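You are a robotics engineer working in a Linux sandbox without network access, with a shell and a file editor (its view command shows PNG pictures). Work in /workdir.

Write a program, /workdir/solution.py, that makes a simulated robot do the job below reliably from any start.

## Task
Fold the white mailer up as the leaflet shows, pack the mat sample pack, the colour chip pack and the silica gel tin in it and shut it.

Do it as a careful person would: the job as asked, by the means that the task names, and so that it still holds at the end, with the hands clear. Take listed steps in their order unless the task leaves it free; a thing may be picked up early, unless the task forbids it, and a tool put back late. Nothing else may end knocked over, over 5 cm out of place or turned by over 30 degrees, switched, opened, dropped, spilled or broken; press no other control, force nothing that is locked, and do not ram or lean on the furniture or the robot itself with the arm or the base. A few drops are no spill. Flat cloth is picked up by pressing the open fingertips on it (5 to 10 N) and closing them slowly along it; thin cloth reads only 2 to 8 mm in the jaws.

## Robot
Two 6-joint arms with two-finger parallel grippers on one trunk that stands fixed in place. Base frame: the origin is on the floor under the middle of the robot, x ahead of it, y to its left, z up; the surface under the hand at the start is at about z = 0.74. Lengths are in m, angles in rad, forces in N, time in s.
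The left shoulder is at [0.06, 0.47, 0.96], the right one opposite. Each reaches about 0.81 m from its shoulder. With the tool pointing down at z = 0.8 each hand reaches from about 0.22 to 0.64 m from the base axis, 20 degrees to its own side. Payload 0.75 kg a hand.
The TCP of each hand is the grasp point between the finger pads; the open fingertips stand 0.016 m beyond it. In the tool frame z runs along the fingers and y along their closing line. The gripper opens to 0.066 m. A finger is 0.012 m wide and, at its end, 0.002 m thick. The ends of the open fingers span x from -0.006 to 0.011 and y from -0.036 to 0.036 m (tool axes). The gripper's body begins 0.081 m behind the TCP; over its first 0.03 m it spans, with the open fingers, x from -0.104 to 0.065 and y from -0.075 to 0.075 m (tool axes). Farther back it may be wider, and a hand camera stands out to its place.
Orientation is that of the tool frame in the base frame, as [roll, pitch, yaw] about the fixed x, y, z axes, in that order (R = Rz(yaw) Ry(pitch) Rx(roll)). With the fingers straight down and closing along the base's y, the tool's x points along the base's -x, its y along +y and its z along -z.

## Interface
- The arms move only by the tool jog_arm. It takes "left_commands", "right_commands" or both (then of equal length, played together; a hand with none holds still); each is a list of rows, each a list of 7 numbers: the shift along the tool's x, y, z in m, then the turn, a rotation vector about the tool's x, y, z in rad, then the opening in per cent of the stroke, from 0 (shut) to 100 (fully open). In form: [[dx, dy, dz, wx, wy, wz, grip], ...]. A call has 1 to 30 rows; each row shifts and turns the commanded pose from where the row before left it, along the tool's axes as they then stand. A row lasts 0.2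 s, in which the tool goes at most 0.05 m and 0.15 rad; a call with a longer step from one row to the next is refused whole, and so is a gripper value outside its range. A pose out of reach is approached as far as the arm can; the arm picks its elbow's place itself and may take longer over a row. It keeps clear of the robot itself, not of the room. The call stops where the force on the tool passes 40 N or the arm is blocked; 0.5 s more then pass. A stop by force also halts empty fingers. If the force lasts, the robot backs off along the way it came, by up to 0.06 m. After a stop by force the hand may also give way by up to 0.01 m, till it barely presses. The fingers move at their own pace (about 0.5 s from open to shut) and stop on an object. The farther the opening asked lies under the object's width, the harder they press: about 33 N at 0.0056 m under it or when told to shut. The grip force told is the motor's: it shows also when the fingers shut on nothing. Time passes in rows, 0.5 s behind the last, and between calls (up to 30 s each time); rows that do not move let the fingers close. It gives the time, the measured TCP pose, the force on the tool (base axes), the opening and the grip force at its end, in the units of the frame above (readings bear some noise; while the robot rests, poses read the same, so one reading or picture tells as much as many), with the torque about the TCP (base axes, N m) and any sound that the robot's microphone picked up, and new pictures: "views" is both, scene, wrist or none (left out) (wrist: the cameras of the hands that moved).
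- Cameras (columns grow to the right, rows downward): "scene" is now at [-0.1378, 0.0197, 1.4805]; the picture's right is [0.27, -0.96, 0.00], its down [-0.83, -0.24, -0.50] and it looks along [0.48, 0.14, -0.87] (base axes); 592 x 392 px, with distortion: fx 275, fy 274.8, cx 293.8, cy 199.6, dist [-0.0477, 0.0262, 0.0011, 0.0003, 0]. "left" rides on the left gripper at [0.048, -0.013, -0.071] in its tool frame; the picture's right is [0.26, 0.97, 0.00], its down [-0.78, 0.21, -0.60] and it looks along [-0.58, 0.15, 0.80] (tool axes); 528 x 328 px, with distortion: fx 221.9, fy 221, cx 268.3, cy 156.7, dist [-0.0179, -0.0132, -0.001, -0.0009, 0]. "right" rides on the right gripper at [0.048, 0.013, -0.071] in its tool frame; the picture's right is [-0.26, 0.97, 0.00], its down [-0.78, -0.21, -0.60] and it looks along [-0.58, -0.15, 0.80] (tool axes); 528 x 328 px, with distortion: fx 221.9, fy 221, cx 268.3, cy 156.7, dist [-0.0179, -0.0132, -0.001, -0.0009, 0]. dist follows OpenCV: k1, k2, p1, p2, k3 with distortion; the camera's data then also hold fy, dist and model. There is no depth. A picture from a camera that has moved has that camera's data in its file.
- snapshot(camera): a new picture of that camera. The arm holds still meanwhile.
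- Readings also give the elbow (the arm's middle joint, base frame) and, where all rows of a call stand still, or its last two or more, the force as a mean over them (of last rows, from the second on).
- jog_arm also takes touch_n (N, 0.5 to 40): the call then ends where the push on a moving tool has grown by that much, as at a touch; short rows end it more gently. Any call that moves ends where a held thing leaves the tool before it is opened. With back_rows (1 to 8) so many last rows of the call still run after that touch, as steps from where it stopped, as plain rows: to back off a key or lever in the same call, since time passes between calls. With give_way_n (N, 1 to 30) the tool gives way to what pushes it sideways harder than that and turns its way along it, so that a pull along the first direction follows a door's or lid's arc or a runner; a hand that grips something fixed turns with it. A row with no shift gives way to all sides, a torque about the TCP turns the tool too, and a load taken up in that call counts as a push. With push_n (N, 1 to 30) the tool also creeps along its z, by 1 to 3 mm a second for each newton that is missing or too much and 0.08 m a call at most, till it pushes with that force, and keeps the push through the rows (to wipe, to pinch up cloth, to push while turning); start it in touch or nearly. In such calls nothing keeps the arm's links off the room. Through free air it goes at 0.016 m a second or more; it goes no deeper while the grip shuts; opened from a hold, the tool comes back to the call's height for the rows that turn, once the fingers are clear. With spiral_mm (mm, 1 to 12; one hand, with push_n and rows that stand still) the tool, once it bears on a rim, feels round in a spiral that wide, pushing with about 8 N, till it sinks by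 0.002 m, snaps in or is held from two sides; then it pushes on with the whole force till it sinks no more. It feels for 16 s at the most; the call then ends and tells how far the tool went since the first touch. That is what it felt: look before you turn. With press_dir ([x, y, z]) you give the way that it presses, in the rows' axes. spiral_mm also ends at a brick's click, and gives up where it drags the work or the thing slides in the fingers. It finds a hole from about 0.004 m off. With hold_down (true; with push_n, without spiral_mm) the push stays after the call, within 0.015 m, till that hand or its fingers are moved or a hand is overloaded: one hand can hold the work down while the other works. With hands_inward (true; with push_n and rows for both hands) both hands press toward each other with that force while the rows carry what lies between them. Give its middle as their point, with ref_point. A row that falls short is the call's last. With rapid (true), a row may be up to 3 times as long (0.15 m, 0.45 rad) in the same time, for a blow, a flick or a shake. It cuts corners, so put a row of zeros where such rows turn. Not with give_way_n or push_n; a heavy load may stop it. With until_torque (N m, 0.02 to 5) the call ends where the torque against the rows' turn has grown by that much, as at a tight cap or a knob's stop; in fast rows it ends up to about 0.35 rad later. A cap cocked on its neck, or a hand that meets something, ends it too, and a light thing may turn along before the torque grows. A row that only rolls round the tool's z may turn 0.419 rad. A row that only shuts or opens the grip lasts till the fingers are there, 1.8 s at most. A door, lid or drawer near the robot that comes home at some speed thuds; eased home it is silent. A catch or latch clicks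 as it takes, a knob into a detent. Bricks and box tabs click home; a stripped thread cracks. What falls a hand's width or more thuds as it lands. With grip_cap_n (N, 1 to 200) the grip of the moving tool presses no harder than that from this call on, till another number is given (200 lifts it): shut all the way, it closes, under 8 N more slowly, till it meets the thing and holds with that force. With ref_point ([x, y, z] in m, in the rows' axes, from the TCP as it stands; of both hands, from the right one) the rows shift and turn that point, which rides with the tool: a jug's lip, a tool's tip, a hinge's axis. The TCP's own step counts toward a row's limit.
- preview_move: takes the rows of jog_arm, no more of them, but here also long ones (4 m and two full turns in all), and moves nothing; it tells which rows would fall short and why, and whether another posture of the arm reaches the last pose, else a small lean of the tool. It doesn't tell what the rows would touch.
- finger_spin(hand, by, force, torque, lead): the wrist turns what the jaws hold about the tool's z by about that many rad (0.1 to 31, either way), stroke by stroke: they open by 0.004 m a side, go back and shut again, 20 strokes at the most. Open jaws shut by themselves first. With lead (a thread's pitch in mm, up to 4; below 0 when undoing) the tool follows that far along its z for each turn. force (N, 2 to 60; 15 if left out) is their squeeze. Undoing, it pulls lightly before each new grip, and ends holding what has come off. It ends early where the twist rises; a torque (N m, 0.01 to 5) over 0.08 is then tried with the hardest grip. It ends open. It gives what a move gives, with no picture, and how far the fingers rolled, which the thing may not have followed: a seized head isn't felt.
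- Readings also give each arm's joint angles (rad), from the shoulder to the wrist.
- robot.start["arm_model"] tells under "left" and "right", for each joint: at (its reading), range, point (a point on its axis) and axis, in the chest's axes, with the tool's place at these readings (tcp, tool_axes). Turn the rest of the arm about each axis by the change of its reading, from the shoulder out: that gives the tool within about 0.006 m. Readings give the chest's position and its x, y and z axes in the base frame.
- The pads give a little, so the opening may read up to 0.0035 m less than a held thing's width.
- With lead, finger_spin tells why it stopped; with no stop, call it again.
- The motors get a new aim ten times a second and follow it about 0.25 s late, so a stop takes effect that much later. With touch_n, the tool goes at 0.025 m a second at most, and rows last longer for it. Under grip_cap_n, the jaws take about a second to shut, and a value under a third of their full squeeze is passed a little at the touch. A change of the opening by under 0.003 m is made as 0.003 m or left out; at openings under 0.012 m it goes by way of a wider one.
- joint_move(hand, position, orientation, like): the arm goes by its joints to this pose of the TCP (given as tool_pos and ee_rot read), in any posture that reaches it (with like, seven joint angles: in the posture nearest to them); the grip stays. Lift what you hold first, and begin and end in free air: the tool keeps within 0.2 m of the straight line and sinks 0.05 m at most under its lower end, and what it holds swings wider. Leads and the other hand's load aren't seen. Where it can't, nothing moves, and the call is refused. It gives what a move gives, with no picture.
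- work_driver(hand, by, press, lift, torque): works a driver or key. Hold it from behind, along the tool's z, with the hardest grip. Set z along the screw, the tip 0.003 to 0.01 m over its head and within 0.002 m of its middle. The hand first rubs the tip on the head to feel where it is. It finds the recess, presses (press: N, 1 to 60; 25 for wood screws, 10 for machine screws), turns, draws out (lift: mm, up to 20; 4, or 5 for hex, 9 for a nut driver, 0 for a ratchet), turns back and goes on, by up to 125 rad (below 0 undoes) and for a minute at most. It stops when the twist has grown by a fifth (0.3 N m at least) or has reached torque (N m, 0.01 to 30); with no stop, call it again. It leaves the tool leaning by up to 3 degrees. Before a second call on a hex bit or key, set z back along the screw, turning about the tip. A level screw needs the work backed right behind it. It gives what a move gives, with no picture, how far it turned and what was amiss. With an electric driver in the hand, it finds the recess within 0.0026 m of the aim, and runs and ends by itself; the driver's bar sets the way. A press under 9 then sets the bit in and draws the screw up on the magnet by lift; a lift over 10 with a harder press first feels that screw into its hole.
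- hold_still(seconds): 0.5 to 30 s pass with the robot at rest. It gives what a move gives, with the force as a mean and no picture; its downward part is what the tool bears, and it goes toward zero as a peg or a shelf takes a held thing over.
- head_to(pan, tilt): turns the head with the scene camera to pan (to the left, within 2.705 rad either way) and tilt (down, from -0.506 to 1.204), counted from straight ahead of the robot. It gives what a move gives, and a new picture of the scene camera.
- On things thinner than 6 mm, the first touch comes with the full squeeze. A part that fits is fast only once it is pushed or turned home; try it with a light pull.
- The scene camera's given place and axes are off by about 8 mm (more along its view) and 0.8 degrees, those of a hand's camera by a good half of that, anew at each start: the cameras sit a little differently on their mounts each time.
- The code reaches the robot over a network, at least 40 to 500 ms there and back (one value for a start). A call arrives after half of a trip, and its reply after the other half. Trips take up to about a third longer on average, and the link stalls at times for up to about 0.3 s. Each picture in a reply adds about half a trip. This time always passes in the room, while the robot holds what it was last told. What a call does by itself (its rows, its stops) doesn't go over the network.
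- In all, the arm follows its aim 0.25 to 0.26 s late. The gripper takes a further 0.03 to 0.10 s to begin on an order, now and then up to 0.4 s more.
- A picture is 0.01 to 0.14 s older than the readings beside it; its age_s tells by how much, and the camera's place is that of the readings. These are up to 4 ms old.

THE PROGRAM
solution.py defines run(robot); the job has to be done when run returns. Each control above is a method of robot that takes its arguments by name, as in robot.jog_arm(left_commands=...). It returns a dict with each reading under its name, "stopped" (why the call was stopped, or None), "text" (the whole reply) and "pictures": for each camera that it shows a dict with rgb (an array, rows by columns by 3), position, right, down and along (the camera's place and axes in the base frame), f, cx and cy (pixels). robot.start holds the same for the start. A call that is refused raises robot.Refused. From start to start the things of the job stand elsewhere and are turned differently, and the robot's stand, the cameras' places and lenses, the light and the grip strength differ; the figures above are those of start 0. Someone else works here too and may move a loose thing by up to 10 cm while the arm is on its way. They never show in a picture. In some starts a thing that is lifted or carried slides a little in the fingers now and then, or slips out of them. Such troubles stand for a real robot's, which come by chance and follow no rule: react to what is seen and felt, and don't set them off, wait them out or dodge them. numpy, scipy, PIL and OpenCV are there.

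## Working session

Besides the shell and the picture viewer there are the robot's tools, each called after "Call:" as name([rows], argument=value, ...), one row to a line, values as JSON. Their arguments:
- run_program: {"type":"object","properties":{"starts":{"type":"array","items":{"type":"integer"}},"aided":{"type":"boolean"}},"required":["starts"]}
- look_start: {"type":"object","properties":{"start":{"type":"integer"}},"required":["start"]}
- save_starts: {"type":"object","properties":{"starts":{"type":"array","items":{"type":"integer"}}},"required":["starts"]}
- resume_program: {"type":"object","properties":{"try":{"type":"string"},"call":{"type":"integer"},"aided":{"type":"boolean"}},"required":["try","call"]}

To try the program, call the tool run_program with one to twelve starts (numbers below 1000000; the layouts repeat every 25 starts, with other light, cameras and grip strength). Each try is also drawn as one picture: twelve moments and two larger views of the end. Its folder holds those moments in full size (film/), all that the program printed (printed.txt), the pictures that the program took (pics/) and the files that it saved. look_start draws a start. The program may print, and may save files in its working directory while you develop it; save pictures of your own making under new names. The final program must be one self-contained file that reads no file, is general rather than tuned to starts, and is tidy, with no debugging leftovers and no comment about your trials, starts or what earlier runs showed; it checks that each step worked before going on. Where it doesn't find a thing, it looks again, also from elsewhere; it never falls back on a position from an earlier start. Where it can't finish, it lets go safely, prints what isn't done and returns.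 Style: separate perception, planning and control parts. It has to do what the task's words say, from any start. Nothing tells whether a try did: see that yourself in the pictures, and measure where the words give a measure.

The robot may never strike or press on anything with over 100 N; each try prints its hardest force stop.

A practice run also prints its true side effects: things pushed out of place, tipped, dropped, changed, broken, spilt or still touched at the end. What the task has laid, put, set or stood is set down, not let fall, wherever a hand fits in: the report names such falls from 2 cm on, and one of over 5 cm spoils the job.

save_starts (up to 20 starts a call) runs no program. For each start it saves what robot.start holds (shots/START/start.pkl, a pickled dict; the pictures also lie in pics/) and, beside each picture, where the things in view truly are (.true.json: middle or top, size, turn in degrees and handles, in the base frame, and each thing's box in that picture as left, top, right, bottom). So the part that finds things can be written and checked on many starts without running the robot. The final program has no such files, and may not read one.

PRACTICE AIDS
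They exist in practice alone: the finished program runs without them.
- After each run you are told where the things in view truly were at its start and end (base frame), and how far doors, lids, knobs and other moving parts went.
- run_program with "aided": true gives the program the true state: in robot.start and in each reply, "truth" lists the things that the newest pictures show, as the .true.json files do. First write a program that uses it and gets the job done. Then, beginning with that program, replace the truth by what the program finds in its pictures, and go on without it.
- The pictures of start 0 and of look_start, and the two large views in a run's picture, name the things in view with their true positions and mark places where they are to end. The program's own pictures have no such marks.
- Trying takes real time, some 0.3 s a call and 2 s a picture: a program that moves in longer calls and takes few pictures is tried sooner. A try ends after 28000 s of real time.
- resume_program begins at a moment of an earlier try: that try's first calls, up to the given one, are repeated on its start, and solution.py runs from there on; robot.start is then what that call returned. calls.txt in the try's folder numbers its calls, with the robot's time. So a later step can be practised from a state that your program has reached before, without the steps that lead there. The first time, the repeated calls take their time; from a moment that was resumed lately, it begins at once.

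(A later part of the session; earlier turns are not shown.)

```bash
cd /workdir && ls && wc -l src/*.py dev.py exp.py dry.py hand.py search.py t.py
```

```text
dev.py
dry.py
exp.py
hand.py
last
lg.sh
lib.py
mk.sh
mont.py
old
pics
runs
search.py
shots
solution.py
src
start0
stiff2.pkl
t.py
v
  236 src/a_geometry.py
  306 src/b_perception.py
  193 src/c_control.py
  229 src/d_planning.py
  137 src/e_job.py
   61 dev.py
   25 exp.py
   51 dry.py
   53 hand.py
   44 search.py
   14 t.py
 1349 total
```

```bash
cd /workdir && cat src/a_geometry.py src/c_control.py
```

```text
"""Fold a roll-end mailer from its flat blank, pack three things in it and shut it.

Parts: geometry (arms and mailer), perception, control, planning and the job itself.
Lengths are in metres and angles in radians, except in the mailer's own frame, where
places are given in millimetres and folds in degrees.
"""
import cv2
import numpy as np
from scipy.ndimage import gaussian_filter, map_coordinates
from scipy.optimize import least_squares
from scipy.spatial.transform import Rotation

# ======================================================================================
# Geometry
# ======================================================================================

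MM = 0.001
TABLE = 0.74
UP = np.array([0.0, 0.0, 1.0])
SIDE = {'left': 1.0, 'right': -1.0}
OTHER = {'left': 'right', 'right': 'left'}


class Trouble(Exception):
    """A step cannot be done as planned."""


def rot_x(angle):
    c, s = np.cos(angle), np.sin(angle)
    return np.array([[1, 0, 0], [0, c, -s], [0, s, c]])


def rot_y(angle):
    c, s = np.cos(angle), np.sin(angle)
    return np.array([[c, 0, s], [0, 1, 0], [-s, 0, c]])


def rot_z(angle):
    c, s = np.cos(angle), np.sin(angle)
    return np.array([[c, -s, 0], [s, c, 0], [0, 0, 1]])


def turn(vector):
    """The rotation matrix of a rotation vector."""
    return cv2.Rodrigues(np.array(vector, float))[0]


def turn_of(matrix):
    return Rotation.from_matrix(matrix).as_rotvec()


def unit(vectors):
    vectors = np.asarray(vectors, float)
    return vectors / np.maximum(np.linalg.norm(vectors, axis=-1, keepdims=True), 1e-12)


def wrap(angle):
    return (angle + np.pi) % (2 * np.pi) - np.pi


def spaced(start, end, step):
    """Even values from start (left out) to end, at most one step apart."""
    return np.linspace(start, end, max(1, int(np.ceil(abs(end - start) / step))) + 1)[1:]


# ------------------------------------------------------------------------------ the arms

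Q_MIN = np.array([-3.0, -1.78, 0.1, -2.95, -1.75, -2.95])
Q_MAX = np.array([3.0, 1.18, 3.05, 2.95, 2.12, 2.95])
UPPER_ARM, FOREARM, HAND = np.array([0.05955, 0.0, 0.3]), 0.3, 0.1998
FLANGE = np.array([[0, 0, 1.0], [0, 1.0, 0], [-1.0, 0, 0]])
TIP = np.array([3.7, 0.0, 15.5]) * MM        # middle between the fingers' ends, from the TCP
STROKE = 66 * MM


def shoulder(hand):
    return np.array([0.06, 0.47 * SIDE[hand], 0.96])


def linkage(hand, q):
    """TCP, tool axes, and each joint's axis with a point on it."""
    mirror, base = -SIDE[hand], shoulder(hand)
    waist = rot_z(mirror * q[0])
    upper = waist @ rot_y(q[1])
    elbow = base + upper @ UPPER_ARM
    fore = upper @ rot_y(q[2] - np.pi / 2)
    wrist = elbow + fore[:, 0] * FOREARM
    rolled = fore @ rot_x(mirror * q[3])
    bent = rolled @ rot_y(q[4])
    axes = np.array([mirror * UP, waist[:, 1], waist[:, 1], mirror * fore[:, 0], rolled[:, 1],
                     mirror * bent[:, 0]])
    return (wrist + bent[:, 0] * HAND, bent @ rot_x(mirror * q[5]) @ FLANGE, axes,
            np.array([base, base, elbow, wrist, wrist, wrist]))


def forward(hand, q):
    return linkage(hand, q)[:2]


def inverse(hand, tcp, axes, bend=1):
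    """Joint angles for a tool pose, or None beyond the reach; bend is the sign of the wrist's bend."""
    mirror = -SIDE[hand]
    wrist = tcp - axes[:, 2] * HAND - shoulder(hand)
    out, far, upper = np.hypot(*wrist[:2]), np.linalg.norm(wrist), np.linalg.norm(UPPER_ARM)
    cosine = (upper ** 2 + far ** 2 - FOREARM ** 2) / (2 * upper * far)
    if abs(cosine) >= 1:
        return None
    rise = np.arctan2(wrist[2], out) + np.arccos(cosine)
    q1 = mirror * np.arctan2(wrist[1], wrist[0])
    q2 = np.arctan2(UPPER_ARM[2], UPPER_ARM[0]) - rise
    q3 = np.pi / 2 - q2 - np.arctan2(wrist[2] - upper * np.sin(rise), out - upper * np.cos(rise))
    rest = (rot_z(mirror * q1) @ rot_y(q2 + q3 - np.pi / 2)).T @ axes @ FLANGE.T
    return np.array([q1, q2, q3, mirror * np.arctan2(bend * rest[1, 0], -bend * rest[2, 0]),
                     bend * np.arccos(np.clip(rest[0, 0], -1, 1)),
                     mirror * np.arctan2(bend * rest[0, 1], bend * rest[0, 2])])


def posture(hand, tip, axes, bend=1):
    """Joint angles for a pose of the fingertips, within range and with the wrist not straight, or None."""
    q = inverse(hand, tip - axes @ TIP, axes, bend)
    return q if q is not None and np.all(q > Q_MIN) and np.all(q < Q_MAX) and abs(q[4]) > 0.13 else None


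def pointing(azimuth, elevation, roll=0.0):
    """Tool axes, from degrees. Without roll the fingers close level and the camera hangs below."""
    azimuth, elevation, roll = np.radians([azimuth, elevation, roll])
    return rot_z(azimuth) @ rot_y(elevation) @ rot_x(roll) @ FLANGE


def bearing(hand, point):
    """Azimuth in degrees from a hand's shoulder to a point."""
    way = np.asarray(point)[:2] - shoulder(hand)[:2]
    return np.degrees(np.arctan2(way[1], way[0]))


def finger_corners(opening, side, length=35.0):
    """Corners of one finger in the tool frame: four at its end, then four farther back."""
    part = length / 35.0
    rings = ((0.0, (-1.1, 8.6), (0.0, 0.94)),
             (length, (-1.1 - 12.0 * part, 8.6 + 7.3 * part), (3.0 * part, 0.94 + 14.6 * part)))
    return np.array([[x * MM, side * (opening / 2 + y * MM), TIP[2] - back * MM]
                     for back, xs, ys in rings for x in xs for y in ys])


# ---------------------------------------------------------------------------- the mailer
# Its frame: X along the base's long side, Y toward the lid, Z up from the table.

CARD = 3.0


class Panel:
    """A rigid piece of the blank: its outline when flat, and the crease that it hangs on."""

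    def __init__(self, parent, crease, outward, outline):
        self.parent = parent
        self.outward = np.array([*outward, 0.0])
        self.pivot = self.outward * crease + UP * CARD / 2
        self.axis = np.cross(self.outward, UP)
        outline = np.array(outline, float)
        area = np.sum(outline[:, 0] * np.roll(outline[:, 1], -1) - outline[:, 1] * np.roll(outline[:, 0], -1))
        self.outline = outline if area > 0 else outline[::-1]


def cut_blank():
    """The panels by name, parents first. A name ends in + or - for the side of X."""
    def both_sides(half):
        return half + [(-x, y) for x, y in reversed(half)]

    def band(x0, x1, y0, y1):
        return [(x0, -y0), (x1, -y1), (x1, y1), (x0, y0)]

    panels = {
        'base': Panel(None, 0, (0, 1), both_sides([(98, -52.5), (98, 52.5)])),
        'front': Panel('base', 52.5, (0, -1), both_sides([(94.5, -52.5), (94.5, -112.7)])),
        'back': Panel('base', 52.5, (0, 1), both_sides([(94.5, 52.5), (94.5, 113.5)])),
        'lid': Panel('back', 113.5, (0, 1), both_sides([(87.3, 113.5), (87.3, 214.8)])),
        'tuck': Panel('lid', 214.8, (0, 1), both_sides([(82.4, 214.8), (82.4, 246), (79.5, 257),
                                                        (71.4, 265), (60.4, 268)])),
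    }
    ear = [(94.7, 54.5), (140, 55.5), (142.7, 58), (142.7, 95.7), (117.5, 110), (94.7, 111.3)]
    wing = [(87.3, 115.5), (100, 118.5), (112, 127.5), (125, 141), (138.5, 158.5), (138, 189.5), (87.3, 207.3)]
    for mark, s in (('+', 1), ('-', -1)):
        for name, parent, crease, outline in (
                ('front ear', 'front', 94.7, [(x, -y) for x, y in ear]),
                ('back ear', 'back', 94.7, ear),
                ('wing', 'lid', 87.3, wing),
                ('outer', 'base', 98.2, band(98.2, 159.4, 53.8, 53.8)),
                ('top', 'outer' + mark, 159.4, band(159.4, 166.2, 49.7, 49.5)),
                ('inner', 'top' + mark, 166.2, band(166.2, 224.7, 49.5, 47))):
            panels[name + mark] = Panel(parent, crease, (s, 0), [(s * x, y) for x, y in outline])
    return panels


PANELS = cut_blank()


class Mailer:
    """Where the mailer stands and how far each crease is folded."""

    def __init__(self, x, y, yaw, folds=None):
        self.x, self.y, self.yaw = x, y, yaw
        self.folds = {name: 0.0 for name in PANELS if name != 'base'} | (folds or {})
        self.origin, self.axes = np.array([x, y, TABLE]), rot_z(yaw)
        self._frames = {'base': (self.origin, self.axes)}

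    def folded(self, folds):
        return Mailer(self.x, self.y, self.yaw, self.folds | folds)

    def placed(self, x, y, yaw):
        return Mailer(x, y, yaw, self.folds)

    def frame(self, name):
        """Origin and axes of the flat blank's frame as this panel carries it."""
        if name not in self._frames:
            panel = PANELS[name]
            origin, axes = self.frame(panel.parent)
            swing = turn(panel.axis * np.radians(self.folds[name]))
            self._frames[name] = origin + axes @ (panel.pivot - swing @ panel.pivot) * MM, axes @ swing
        return self._frames[name]

    def at(self, places, name='base'):
        """Robot coordinates of places given on a panel of the flat blank."""
        origin, axes = self.frame(name)
        return origin + np.asarray(places, float) @ axes.T * MM

    def local(self, points, name='base'):
        origin, axes = self.frame(name)
        return (np.asarray(points) - origin) @ axes / MM

    def face(self, name, height=CARD):
        outline = PANELS[name].outline
        return self.at(np.c_[outline, np.full(len(outline), height)], name)

    def tool(self, azimuth, elevation, roll=0.0):
        """Tool axes with the azimuth counted from the mailer's X."""
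        return self.axes @ pointing(azimuth, elevation, roll)


# ======================================================================================
# Control
# ======================================================================================

GIVE = np.array([11, 2.6, 2.5, 12, 4, 30]) * 1e-3         # rad by which a joint yields to 1 N m
STICK = np.array([2.2, 3.2, 2.2, 2.4, 2.8, 2.2]) * 1e-3   # rad by which friction holds it back
GRIND = np.array([0, 1.25, 1.1, 0, 0, 0]) * 1e-3          # and how that grows per N m of load


def weight_torques(hand, q):
    _, tool, axes, points = linkage(hand, q)
    base, elbow, wrist = points[0], points[2], points[3]
    masses = np.array([0.79, 0.32, 0.41, 0.115, 0.65])
    centres = np.array([base + 0.72 * (elbow - base), elbow + 0.35 * (wrist - elbow),
                        elbow + 0.85 * (wrist - elbow), wrist + 0.047 * tool[:, 2],
                        wrist + 0.1 * tool[:, 2] - 0.015 * tool[:, 0]])
    moments = np.cross(centres[None] - points[:, None], -9.81 * UP) * masses[None, :, None]
    return np.sum(np.einsum('jmk,jk->jm', moments, axes) * np.triu(np.ones((6, 5)), -1), 1)


class Goal:
    """Where the fingertips are to be, how far apart (None: as they are), and how they push."""

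    def __init__(self, tip, axes, opening=None, push=(0.0, 0.0, 0.0)):
        self.tip, self.axes = np.array(tip, float), axes
        self.opening, self.push = opening, np.array(push, float)

    def but(self, shift=(0.0, 0.0, 0.0), **changes):
        values = dict(tip=self.tip + shift, axes=self.axes, opening=self.opening, push=self.push)
        return Goal(**(values | changes))


class Arm:
    """One arm's state, and the commands that make up for its sag, friction and offsets."""

    def __init__(self, hand, calibration):
        self.hand, self.calibration = hand, calibration
        self.goal = self.command = self.aim = None
        self.drag, self.effort, self.bend = np.zeros(6), np.zeros(6), 1

    def read(self, reply):
        self.tcp = np.array(reply[self.hand + '_tool_pos'], float)
        self.tool = Rotation.from_euler('xyz', reply[self.hand + '_ee_rot']).as_matrix()
        self.opening, self.force = reply[self.hand + '_opening'], np.array(reply[self.hand + '_contact_force'])
        coarse = np.delete(reply[self.hand + '_joint angles'], 2)
        fine = inverse(self.hand, self.tcp, self.tool, np.copysign(1, coarse[4]))
        self.q = fine if fine is not None and np.abs(fine - coarse).max() < 0.012 else coarse

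    @property
    def joints(self):
        return self.q + self.calibration.offsets[self.hand]

    @property
    def pose(self):
        """The fingertips' measured place and the tool's axes."""
        tcp, axes = forward(self.hand, self.joints)
        return tcp + axes @ TIP, axes

    def start_over(self):
        """After a stop the commanded pose is the measured one."""
        self.command, self.aim = (self.tcp, self.tool), self.joints
        self.goal = Goal(*self.pose, self.goal.opening)

    def seat(self, picture):
        """The camera's given pose in the tool frame."""
        place, axes = given_pose(picture)
        return self.tool.T @ (place - self.tcp), self.tool.T @ axes

    def solve(self, goal):
        q = posture(self.hand, goal.tip, goal.axes, self.bend)
        if q is None:
            raise Trouble(f'the {self.hand} hand does not reach {np.round(goal.tip, 3)}')
        return q

    def order(self, q, push):
        """The joint command that brings the arm from its last aim to rest at q, pushing so."""
        tcp, tool, axes, points = linkage(self.hand, q)
        effort = np.cross(axes, tcp + tool @ TIP - points) @ push
        load = weight_torques(self.hand, q) - effort
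        self.drag = np.clip(self.drag + (q - self.aim + GIVE * (effort - self.effort)) / 0.002, -1, 1)
        self.aim, self.effort = q, effort
        return q - self.calibration.offsets[self.hand] - GIVE * load + self.drag * (STICK + GRIND * np.abs(load))

    def row_to(self, goal):
        """The jog row to a near goal. What exceeds a row's limits is left to the next one."""
        place, axes = forward(self.hand, self.order(self.solve(goal), goal.push))
        shift, twist = self.command[1].T @ (place - self.command[0]), turn_of(self.command[1].T @ axes)
        share = min(1.0, 0.049 / (np.linalg.norm(shift) + 1e-9), 0.148 / (np.linalg.norm(twist) + 1e-9))
        shift, twist = shift * share, twist * share
        self.command = self.command[0] + self.command[1] @ shift, self.command[1] @ turn(twist)
        self.goal = goal
        return [*map(float, shift), *map(float, twist), float(np.clip(100 * goal.opening / STROKE, 0, 100))]


def between(start, end, share):
    return Goal(start.tip + share * (end.tip - start.tip),
                start.axes @ turn(share * turn_of(start.axes.T @ end.axes)),
                end.opening, start.push + share * (end.push - start.push))


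def choose_bend(hand, goals):
    """The wrist's bend with which a path can be followed, and the room that it leaves to the limits."""
    steps = goals[:1] + [between(a, b, share) for a, b in zip(goals, goals[1:]) for share in spaced(
        0, 1, 1 / max(1, np.linalg.norm(b.tip - a.tip) / 0.02, np.linalg.norm(turn_of(a.axes.T @ b.axes)) / 0.08))]
    best = (1, -1.0)
    for bend in (1, -1):
        qs = [posture(hand, step.tip, step.axes, bend) for step in steps]
        if all(q is not None for q in qs) and np.abs(np.diff(qs, axis=0)).max(initial=0) < 0.9:
            qs = np.array(qs)
            room = min(np.min(qs - Q_MIN), np.min(Q_MAX - qs), np.abs(qs[:, 4]).min()) + 0.001 * bend
            best = max(best, (bend, room), key=lambda option: option[1])
    return best


class Hands:
    """Moves the two arms in true coordinates and takes the pictures."""

    def __init__(self, robot):
        self.robot, self.calibration = robot, Calibration()
        self.arms = {hand: Arm(hand, self.calibration) for hand in SIDE}
        self.heard = ''
        self.take(robot.start)

    def take(self, reply):
        if 'left_tool_pos' in reply:
            for arm in self.arms.values():
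                arm.read(reply)
        self.heard += reply.get('text', '')
        return reply

    def call(self, control, **arguments):
        try:
            return self.take(getattr(self.robot, control)(**arguments))
        except self.robot.Refused as refusal:
            raise Trouble(f'{control} was refused: {refusal}') from None

    def jump(self, hand, goal, *onward):
        """Go through free air by the joints, into a posture that suits the goals after it.

        This also makes the commanded pose known.
        """
        arm = self.arms[hand]
        arm.aim, arm.bend = arm.joints, choose_bend(hand, [goal, *onward])[0]
        q = arm.order(arm.solve(goal), goal.push)
        place, axes = forward(hand, q)
        self.call('joint_move', hand=hand, position=place.tolist(), like=np.insert(q, 2, 0.0).tolist(),
                  orientation=Rotation.from_matrix(axes).as_euler('xyz').tolist())
        arm.command, arm.goal = (place, axes), goal.but(opening=arm.goal.opening if arm.goal else STROKE)

    def move(self, paths, pace=0.025, **options):
        """Follow lists of goals on straight lines, both hands in step; pace is in metres a row."""
        last = {hand: self.arms[hand].goal for hand in paths}
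        steps = {hand: [] for hand in paths}
        for index in range(max(map(len, paths.values()))):
            ends = {hand: path[min(index, len(path) - 1)] for hand, path in paths.items()}
            ends = {hand: end.but(opening=last[hand].opening) if end.opening is None else end
                    for hand, end in ends.items()}
            length = max(max(np.linalg.norm(end.tip - last[hand].tip) / pace,
                             np.linalg.norm(turn_of(last[hand].axes.T @ end.axes)) / min(0.11, 8 * pace),
                             np.linalg.norm(end.push - last[hand].push) / 4) for hand, end in ends.items())
            for hand, end in ends.items():
                steps[hand] += [between(last[hand], end, share) for share in spaced(0, 1, 1 / max(length, 1))]
            last = ends
        for hand, goals in steps.items():
            postures = [self.arms[hand].aim] + [self.arms[hand].solve(goal) for goal in goals]
            if np.abs(np.diff(postures, axis=0)).max() > 0.9:
                raise Trouble(f'the {hand} wrist would have to turn over')
        rows = {hand: [self.arms[hand].row_to(goal) for goal in goals] for hand, goals in steps.items()}
        for first in range(0, len(next(iter(rows.values()))), 30):
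            reply = self.call('jog_arm', **{hand + '_commands': rows[hand][first:first + 30] for hand in rows},
                              **options)
            if reply['stopped'] or 'approached as far' in reply['text']:
                for hand in rows:
                    self.arms[hand].start_over()
                raise Trouble(f'a move ended early: {reply["stopped"] or "out of reach"}')

    def go(self, hand, *goals, **options):
        self.move({hand: list(goals)}, **options)

    def wait(self, seconds):
        self.call('hold_still', seconds=seconds)

    def picture(self, camera):
        return self.call('snapshot', camera=camera)['pictures'][camera]

    def look(self, hand):
        arm, picture = self.arms[hand], self.picture(hand)
        return self.calibration.view(hand, picture, arm.q, arm.seat(picture))

    def look_from_head(self, pan, tilt):
        return View(self.call('head_to', pan=pan, tilt=tilt)['pictures']['scene'])
```

```bash
cd /workdir && cat src/d_planning.py src/e_job.py
```

```text
# ======================================================================================
# Planning
# ======================================================================================

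def parked(hand):
    return Goal([0.27, 0.42 * SIDE[hand], 0.98], pointing(-25 * SIDE[hand], 85))


def viewpoint(hand, target, swing, elevation, roll, distance):
    """A goal from which the hand's camera looks at a target, or as near to it as is in reach."""
    side = SIDE[hand]
    axes = pointing(bearing(hand, target) + swing * side, elevation, roll * side)
    eye = target - distance * axes @ [-0.577, 0.153 * side, 0.802]
    tip = eye + axes @ (TIP - [0.048, -0.013 * side, -0.071])
    tip[2] = max(tip[2], TABLE + 0.09)
    for _ in range(20):
        q = posture(hand, tip, axes)
        if q is not None and q[2] > 0.45 and q[4] > 0.25:
            return Goal(tip, axes)
        tip[:2] += 0.015 * unit(shoulder(hand)[:2] - tip[:2])
    return None


def finger_ends(axes, opening, sides=(1, -1)):
    """Corners of the fingers' ends, from the point between them."""
    return np.array([[x * MM, side * (opening / 2 + y * MM), 0.0]
                     for side in sides for x in (-5.5, 5.5) for y in (0, 2.6)]) @ axes.T


def finger_toward(axes, direction):
    """The side of the finger that lies farther in a direction."""
    return np.sign(axes[:, 1] @ direction)


def touching(point, normal, axes, opening=0.0, sides=(1, -1)):
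    """A goal with the ends of these fingers on the surface through a point."""
    ends = finger_ends(axes, opening, sides)
    middle = ends.mean(0)
    return Goal(point - middle - normal * np.min((ends - middle) @ normal), axes, opening)


def pressing(point, axes):
    """Goals that set the shut fingertips on a level surface."""
    return [touching(point + UP * height * MM, UP, axes) for height in (30, 5, -1.5)]


# ------------------------------------------------------------------------- working a crease

MARK, HAND_AT = {1: '+', -1: '-'}, {1: 'right', -1: 'left'}
CREASE_STRENGTH = 1.15          # N m for each metre of crease while it gives
CREASE_LENGTH = {'front': 189, 'back': 189, 'lid': 175, 'tuck': 165, 'front ear': 57, 'back ear': 57,
                 'wing': 92, 'outer': 107, 'top': 99, 'inner': 99}


def crease_torque(name):
    return CREASE_STRENGTH * CREASE_LENGTH[name.rstrip('+-')] * MM


def resting(fold):
    """The fold to which a crease springs back after it was held there."""
    return 0.595 * fold


def outer_normal(shape, name):
    return -shape.frame(name)[1][:, 2]


def push_on(shape, name, point, crease):
    """The force square on a panel's outer face that makes a crease give."""
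    inward = -outer_normal(shape, name)
    panel = PANELS[crease]
    lever = np.cross(point - shape.at(panel.pivot, crease), inward) @ shape.frame(crease)[1] @ panel.axis
    return inward * crease_torque(crease) / max(lever, 0.025)


def on_face(shape, name, place, axes, opening=0.0, sides=(1, -1)):
    """A goal with fingertips behind a place on a panel's outer face, and the fingers just touching the panel."""
    normal = outer_normal(shape, name)
    goal = touching(shape.at([*place, 0], name), normal, axes, opening, sides)
    rim = (shape.at(np.c_[RIMS[name][0], np.zeros(len(RIMS[name][0]))], name) - goal.tip) @ axes / MM
    gap, half = 0.0, opening / 2 / MM
    for side in sides:
        faces = np.array([[0, 0, 1], [-1, 0, 0.34], [1, 0, 0.21], [0, side, 0.41], [0, -side, -0.085]])
        depths = [0, 5.5, 5.5, half + 2.6, -half] - rim @ faces.T
        rates = faces @ (normal @ axes) + 1e-9
        leaving = np.min(np.where(rates < 0, -depths / rates, np.inf), 1)
        entering = np.max(np.where(rates > 0, -depths / rates, -np.inf), 1)
        gap = np.max(leaving[entering < leaving], initial=gap)
    return goal.but(normal * gap * MM)


def pinching(foot, outward, upright, tilt, span):
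    """A goal with one fingertip at foot and the other that far outward, raised by tilt degrees."""
    axes = turn(np.cross(outward, UP) * np.radians(tilt)) @ upright
    return Goal(foot + axes[:, 1] * finger_toward(axes, outward) * span / 2, axes, span)


def blend(*keys, step=7.0):
    """Rows of numbers that lead through the key rows, their first number in small steps."""
    keys = np.array(keys, float)
    return np.vstack([keys[:1]] + [a + share * (b - a) for a, b in zip(keys, keys[1:])
                                   for share in spaced(0, 1, step / max(abs(b[0] - a[0]), 1e-6))[:, None]])


def sided(box, s, azimuth, elevation, roll):
    """Tool axes for work on the + side, or their mirror image for the - side."""
    return box.tool(90 + s * (azimuth - 90), elevation, s * roll)


class Stroke:
    """A fingertip's way while it bends a crease: goals with the folds that they are to bring about."""

    def __init__(self, hand, crease, away):
        self.hand, self.crease, self.away = hand, crease, away
        self.folds, self.goals = [], []

    def add(self, shape, name, goal, crease=None, squeeze=0.0):
        """Append a goal; its push grows over the first degrees to what makes the crease give."""
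        self.folds.append(shape.folds[self.crease])
        share = min(1.0, (self.folds[-1] - self.folds[0]) / 25)
        along = shape.frame(name)[1] @ PANELS[name].outward
        self.goals.append(goal.but(push=0.85 * share * push_on(shape, name, goal.tip, crease or self.crease)
                                   - squeeze * along))

    def way_in(self):
        first = self.goals[0].but(push=np.zeros(3))
        return [first.but(self.away + UP * 0.07), first.but(self.away + UP * 0.015), first.but(self.away), first]

    def way_back(self):
        """Back along the way until the flap has sprung back."""
        rest = resting(self.folds[-1])
        return [goal.but(push=goal.push * np.clip((fold - rest) / (self.folds[-1] - rest), 0, 1))
                for fold, goal in zip(self.folds[::-1], self.goals[::-1]) if fold > rest - 22][1::2]


def front_stroke(box):
    stroke, axes = Stroke('right', 'front', box.axes @ [0, -0.008, 0]), box.tool(90, 72, -90)
    for fold, squeeze in blend((box.folds['front'], 3), (45, 3), (55, 0), (149, 0)):
        shape = box.folded({'front': fold})
        stroke.add(shape, 'front', under_edge(shape, 'front', np.array([40, -112.7]), axes, 0.03, 12), None, squeeze)
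    return stroke


def lid_stroke(box):
    """Raise the back wall by the side of the tuck flap, far from its crease."""
    stroke = Stroke('right', 'back', box.axes @ [0.04, 0.004, -0.008])
    for fold, gap, azimuth in blend((box.folds['back'], 19, 170), (60, 14, 178), (100, 1, 185), (128, 0, 185)):
        shape = box.folded({'back': fold})
        goal = on_face(shape, 'tuck', (62, 234), box.tool(azimuth, 32, 90))
        stroke.add(shape, 'tuck', goal.but(outer_normal(shape, 'tuck') * gap * MM))
    return stroke


def back_stroke(box):
    stroke = Stroke('right', 'back', box.axes @ [0.012, 0.012, 0])
    for fold, azimuth, elevation in blend((box.folds['back'] - 4, 218, 32), (110, 205, 36), (148, 190, 40)):
        shape = box.folded({'back': fold})
        stroke.add(shape, 'back', on_face(shape, 'back', (70, 105), box.tool(azimuth, elevation, 90)))
    return stroke


def ear_stroke(box, wall, s):
    name, y = wall + ' ear' + MARK[s], {'front': -1, 'back': 1}[wall]
    keys = {'front': ((-14, 152, 40), (55, 160, 42), (95, 168, 40), (150, 190, 36)),
            'back': ((-14, 208, 42), (25, 200, 42), (55, 180, 38), (120, 160, 37), (150, 158, 33))}[wall]
    stroke = Stroke(HAND_AT[s], name, box.axes @ [0.03 * s, 0.005 * y, 0])
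    for fold, azimuth, elevation in blend(*keys, step=9):
        shape = box.folded({name: fold})
        stroke.add(shape, name, on_face(shape, name, (128 * s, 68 * y), sided(box, s, azimuth, elevation, 90)))
    return stroke


def side_stroke(box, s):
    """Roll a side wall up and over, and then down between the fingers."""
    outer, top, inner = (name + MARK[s] for name in ('outer', 'top', 'inner'))
    stroke, bent = Stroke(HAND_AT[s], outer, box.axes @ [0.008 * s, 0, 0]), box.folds[inner]
    for _, *folds, depth, elevation, opening in blend(
            (0, 0, 0, bent, 12, 62, 24), (35, 25, 2, bent + 10, 14, 62, 24), (100, 90, 5, bent + 10, 20, 62, 24),
            (150, 90, 52, bent + 16, 20, 75, 10), (180, 90, 76, bent + 18, 16, 89, 0)):
        shape = box.folded(dict(zip((outer, top, inner), folds)))
        goal = under_edge(shape, inner, np.array([224.7 * s, -12]), sided(box, s, 180, elevation, 90),
                          opening * MM, depth)
        stroke.add(shape, inner, goal, outer if folds[0] < 90 else top)
    axes = sided(box, s, 180, 90, 90)
    for _, *folds, share in blend((0, 90, 76, bent + 18, 0.1), (8, 90, 82, bent + 20, 1.0), (22, 90, 90, bent + 26, 1.0),
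                                  (55, 90, 90, 82, 1.0)):
        shape = box.folded(dict(zip((outer, top, inner), folds)))
        sides, place = [finger_toward(axes, -s * box.axes[:, 0])], (209 * s, -12)
        gap = 103 - s * box.local(shape.at([*place, 0], inner))[0]
        stroke.add(shape, inner, on_face(shape, inner, place, axes, share * gap * MM, sides), inner)
    return stroke


# ------------------------------------------------------------------ sliding the flat blank

BENCH = (0.40, 0.0, -np.pi / 2)          # where the mailer is worked on: lid away from the robot
BALANCE = np.array([0.0, 70.0, 0.0])     # the blank is turned about this place


def slid(blank, target, share):
    """The blank that share of the way to a target pose."""
    yaw = blank.yaw + share * wrap(target.yaw - blank.yaw)
    middle = (1 - share) * blank.at(BALANCE) + share * target.at(BALANCE)
    return blank.placed(*(middle - rot_z(yaw) @ BALANCE * MM)[:2], yaw)


def plan_slide(blank, target):
    """A place on the blank for each hand's fingertips, and the blank's poses as far as they take it."""
    tools = {hand: pointing(-85 * SIDE[hand], 66) for hand in SIDE}
    poses = [slid(blank, target, share) for share in np.linspace(0, 1, 13)]
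    best = (0, 0.0, None)
    for middle in (10, 45):
        for angle in np.radians(np.arange(0, 360, 10)):
            arm = 98 * np.array([np.cos(angle), np.sin(angle), 0])
            places = {hand: [0, middle, CARD] + SIDE[hand] * arm for hand in SIDE}
            count, squareness = 0, np.inf
            for pose in poses:
                tips = {hand: pose.at(places[hand]) for hand in SIDE}
                apart = tips['left'][1] - tips['right'][1]
                if apart < 0.15 or any(tip[0] < 0.275 or posture(hand, tip, tools[hand]) is None
                                       for hand, tip in tips.items()):
                    break
                count, squareness = count + 1, min(squareness, apart)
            best = max(best, (count, squareness - middle * 1e-4, places), key=lambda option: option[:2])
    if best[0] < 2:
        raise Trouble('the blank lies out of reach')
    return best[2], tools, poses[:best[0]]


# ======================================================================================
# The job
# ======================================================================================

class Job:
    def __init__(self, robot):
        self.hands = Hands(robot)
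        self.arms = self.hands.arms
        self.box = None

    # ------------------------------------------------------------------------ getting ready

    def park(self):
        for hand in SIDE:
            self.hands.jump(hand, parked(hand))

    def find_flat_blank(self):
        for pan, tilt in ((0.0, 0.98), (0.35, 0.9), (-0.35, 0.9), (0.0, 0.7)):
            view = self.hands.look_from_head(pan, tilt)
            blank, score = find_blank(view)
            if score > 0.6:
                self.box = Fit([view], blank, doubt=(10 * MM, 0.06), widths=(4, 3, 2.5)).mailer
                return
        raise Trouble('the flat mailer is not to be seen')

    def calibrate(self):
        """Learn the arms' errors from pictures of the flat blank in various postures."""
        outlooks = ((0, 88, 0, 0.27), (-25, 62, 90, 0.24), (20, 60, 140, 0.25), (25, 62, -90, 0.24),
                    (-20, 60, -140, 0.25), (-35, 72, 0, 0.26), (0, 75, 60, 0.26), (0, 75, -60, 0.26))
        for hand, arm in self.arms.items():
            used = 0
            for outlook in outlooks:
                goal = viewpoint(hand, self.box.at([0, 50, 0]), *outlook)
                if goal is None or used == 6:
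                    continue
                self.hands.jump(hand, goal)
                picture = self.hands.picture(hand)
                blank = self.hands.calibration.add(hand, picture, arm.q, arm.seat(picture), arm.opening, self.box)
                if blank is not None:
                    self.box, used = blank, used + 1
            self.hands.jump(hand, parked(hand))
            if used < 3:
                raise Trouble(f'the {hand} camera does not make out the blank')

    def locate_blank(self):
        """Find the flat blank again through both hands' cameras."""
        views = []
        for hand in SIDE:
            goal = viewpoint(hand, self.box.at([0, 30, 0]), -15, 85, 0, 0.3)
            self.hands.jump(hand, goal.but(opening=STROKE))
            views.append(self.hands.look(hand))
        self.box = Fit(views, self.box, doubt=(15 * MM, 0.1), widths=(20, 12, 8, 5, 3, 2.5)).mailer

    def slide_blank(self, target):
        """Press on the blank with both hands and take it toward a target pose."""
        places, tools, poses = plan_slide(self.box, target)
        paths = {hand: pressing(self.box.at(places[hand]), tools[hand]) for hand in SIDE}
        for hand, path in paths.items():
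            self.hands.jump(hand, path[0].but(UP * 0.03), *path)
        self.hands.move(paths, pace=0.012)
        self.bear_down(17.0, *SIDE)
        pressed = {hand: self.arms[hand].goal for hand in SIDE}
        held = {hand: self.box.local(self.arms[hand].pose[0]) for hand in SIDE}
        self.hands.move({hand: [pressed[hand].but(pose.at(held[hand]) - self.box.at(held[hand])) for pose in poses]
                         for hand in SIDE}, pace=0.012)
        for _ in range(3):
            lags = {hand: (poses[-1].at(held[hand]) - self.arms[hand].pose[0]) * [1, 1, 0] for hand in SIDE}
            if max(map(np.linalg.norm, lags.values())) < 2.5 * MM:
                break
            self.hands.move({hand: [self.arms[hand].goal.but(np.clip(lags[hand], -0.012, 0.012))] for hand in SIDE},
                            pace=0.004)
        self.release(*SIDE)
        self.box = poses[-1]

    def release(self, *hands):
        """Ease off where the fingertips are, then lift them."""
        paths = {}
        for hand in hands:
            eased = self.arms[hand].goal.but(tip=self.arms[hand].pose[0], push=np.zeros(3))
            paths[hand] = [eased, eased.but(UP * 0.006), eased.but(UP * 0.06)]
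        self.hands.move(paths, pace=0.015)

    def bear_down(self, force, *hands):
        """Press with about that force from where the fingertips come to rest."""
        for share in (0.5, 1.0):
            self.hands.move({hand: [self.arms[hand].goal.but(tip=self.arms[hand].pose[0], push=-UP * force * share)]
                             for hand in hands})

    def hold(self, hand, place, axes, force=20.0):
        path = pressing(self.box.at([*place, CARD]), axes)
        self.hands.jump(hand, path[0].but(UP * 0.07), *path)
        self.hands.go(hand, *path, pace=0.01)
        self.bear_down(force, hand)

    def pinch_up(self, hand, name, foot, span, upright, tilt=42.0):
        """Start a fold: one finger bears on the card, the other grips the flap's edge and tilts it up."""
        arm, foot = self.arms[hand], self.box.at([*foot, CARD])
        outward = self.box.axes @ PANELS[name].outward
        level = pinching(foot, outward, upright, -1.2, STROKE)
        self.hands.jump(hand, level.but(UP * 0.07), level, pinching(foot, outward, upright, tilt, span))
        self.hands.go(hand, *[level.but(UP * height * MM) for height in (30, 5, -1.5)], pace=0.008)
        self.bear_down(26.0, hand)
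        foot, push = foot + arm.pose[0] - level.tip, arm.goal.push
        shut = pinching(foot, outward, upright, -1.2, span).but(opening=0.0, push=push)
        self.hands.go(hand, shut, shut, grip_cap_n=10)
        gripped = arm.opening
        foot = foot + arm.pose[0] - pinching(foot, outward, upright, -1.2, gripped).tip
        if abs(gripped - span) < 4 * MM:
            self.hands.go(hand, *[pinching(foot, outward, upright, angle, gripped).but(opening=0.0, push=push)
                                  for angle in spaced(-1.2, tilt, 4)], pace=0.006)
        held = abs(gripped - span) < 4 * MM and arm.opening > span - 20 * MM
        if held:
            self.hands.wait(6)
        log('  pinch', name, round(gripped * 1000, 1), round(arm.opening * 1000, 1), err(self, hand))
        widening = arm.goal.axes[:, 1] * finger_toward(arm.goal.axes, outward) * (STROKE - arm.opening) / 2
        self.hands.go(hand, arm.goal.but(tip=arm.pose[0] + widening, push=-UP * 3, opening=STROKE), grip_cap_n=200)
        self.release(hand)
        if held:
            self.box = self.box.folded({name: 0.5 * tilt})
        return held

    def start_stroke(self, stroke):
        way_in = stroke.way_in()
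        self.hands.jump(stroke.hand, *way_in, *stroke.goals)
        self.hands.go(stroke.hand, *way_in, pace=0.01)
        self.hands.go(stroke.hand, *stroke.goals, pace=0.008)

    def overbend(self, stroke, seconds, leave):
        """Bend a crease well past its place and hold it there, so that it stays near its place."""
        self.start_stroke(stroke)
        self.hands.wait(seconds)
        see(self, stroke.hand, 'held ' + stroke.crease)
        back = stroke.way_back()
        self.hands.go(stroke.hand, *back, *[back[-1].but(self.box.axes @ shift * MM) for shift in leave], pace=0.015)
        self.box = self.box.folded({stroke.crease: resting(min(stroke.folds[-1], 143))})
```

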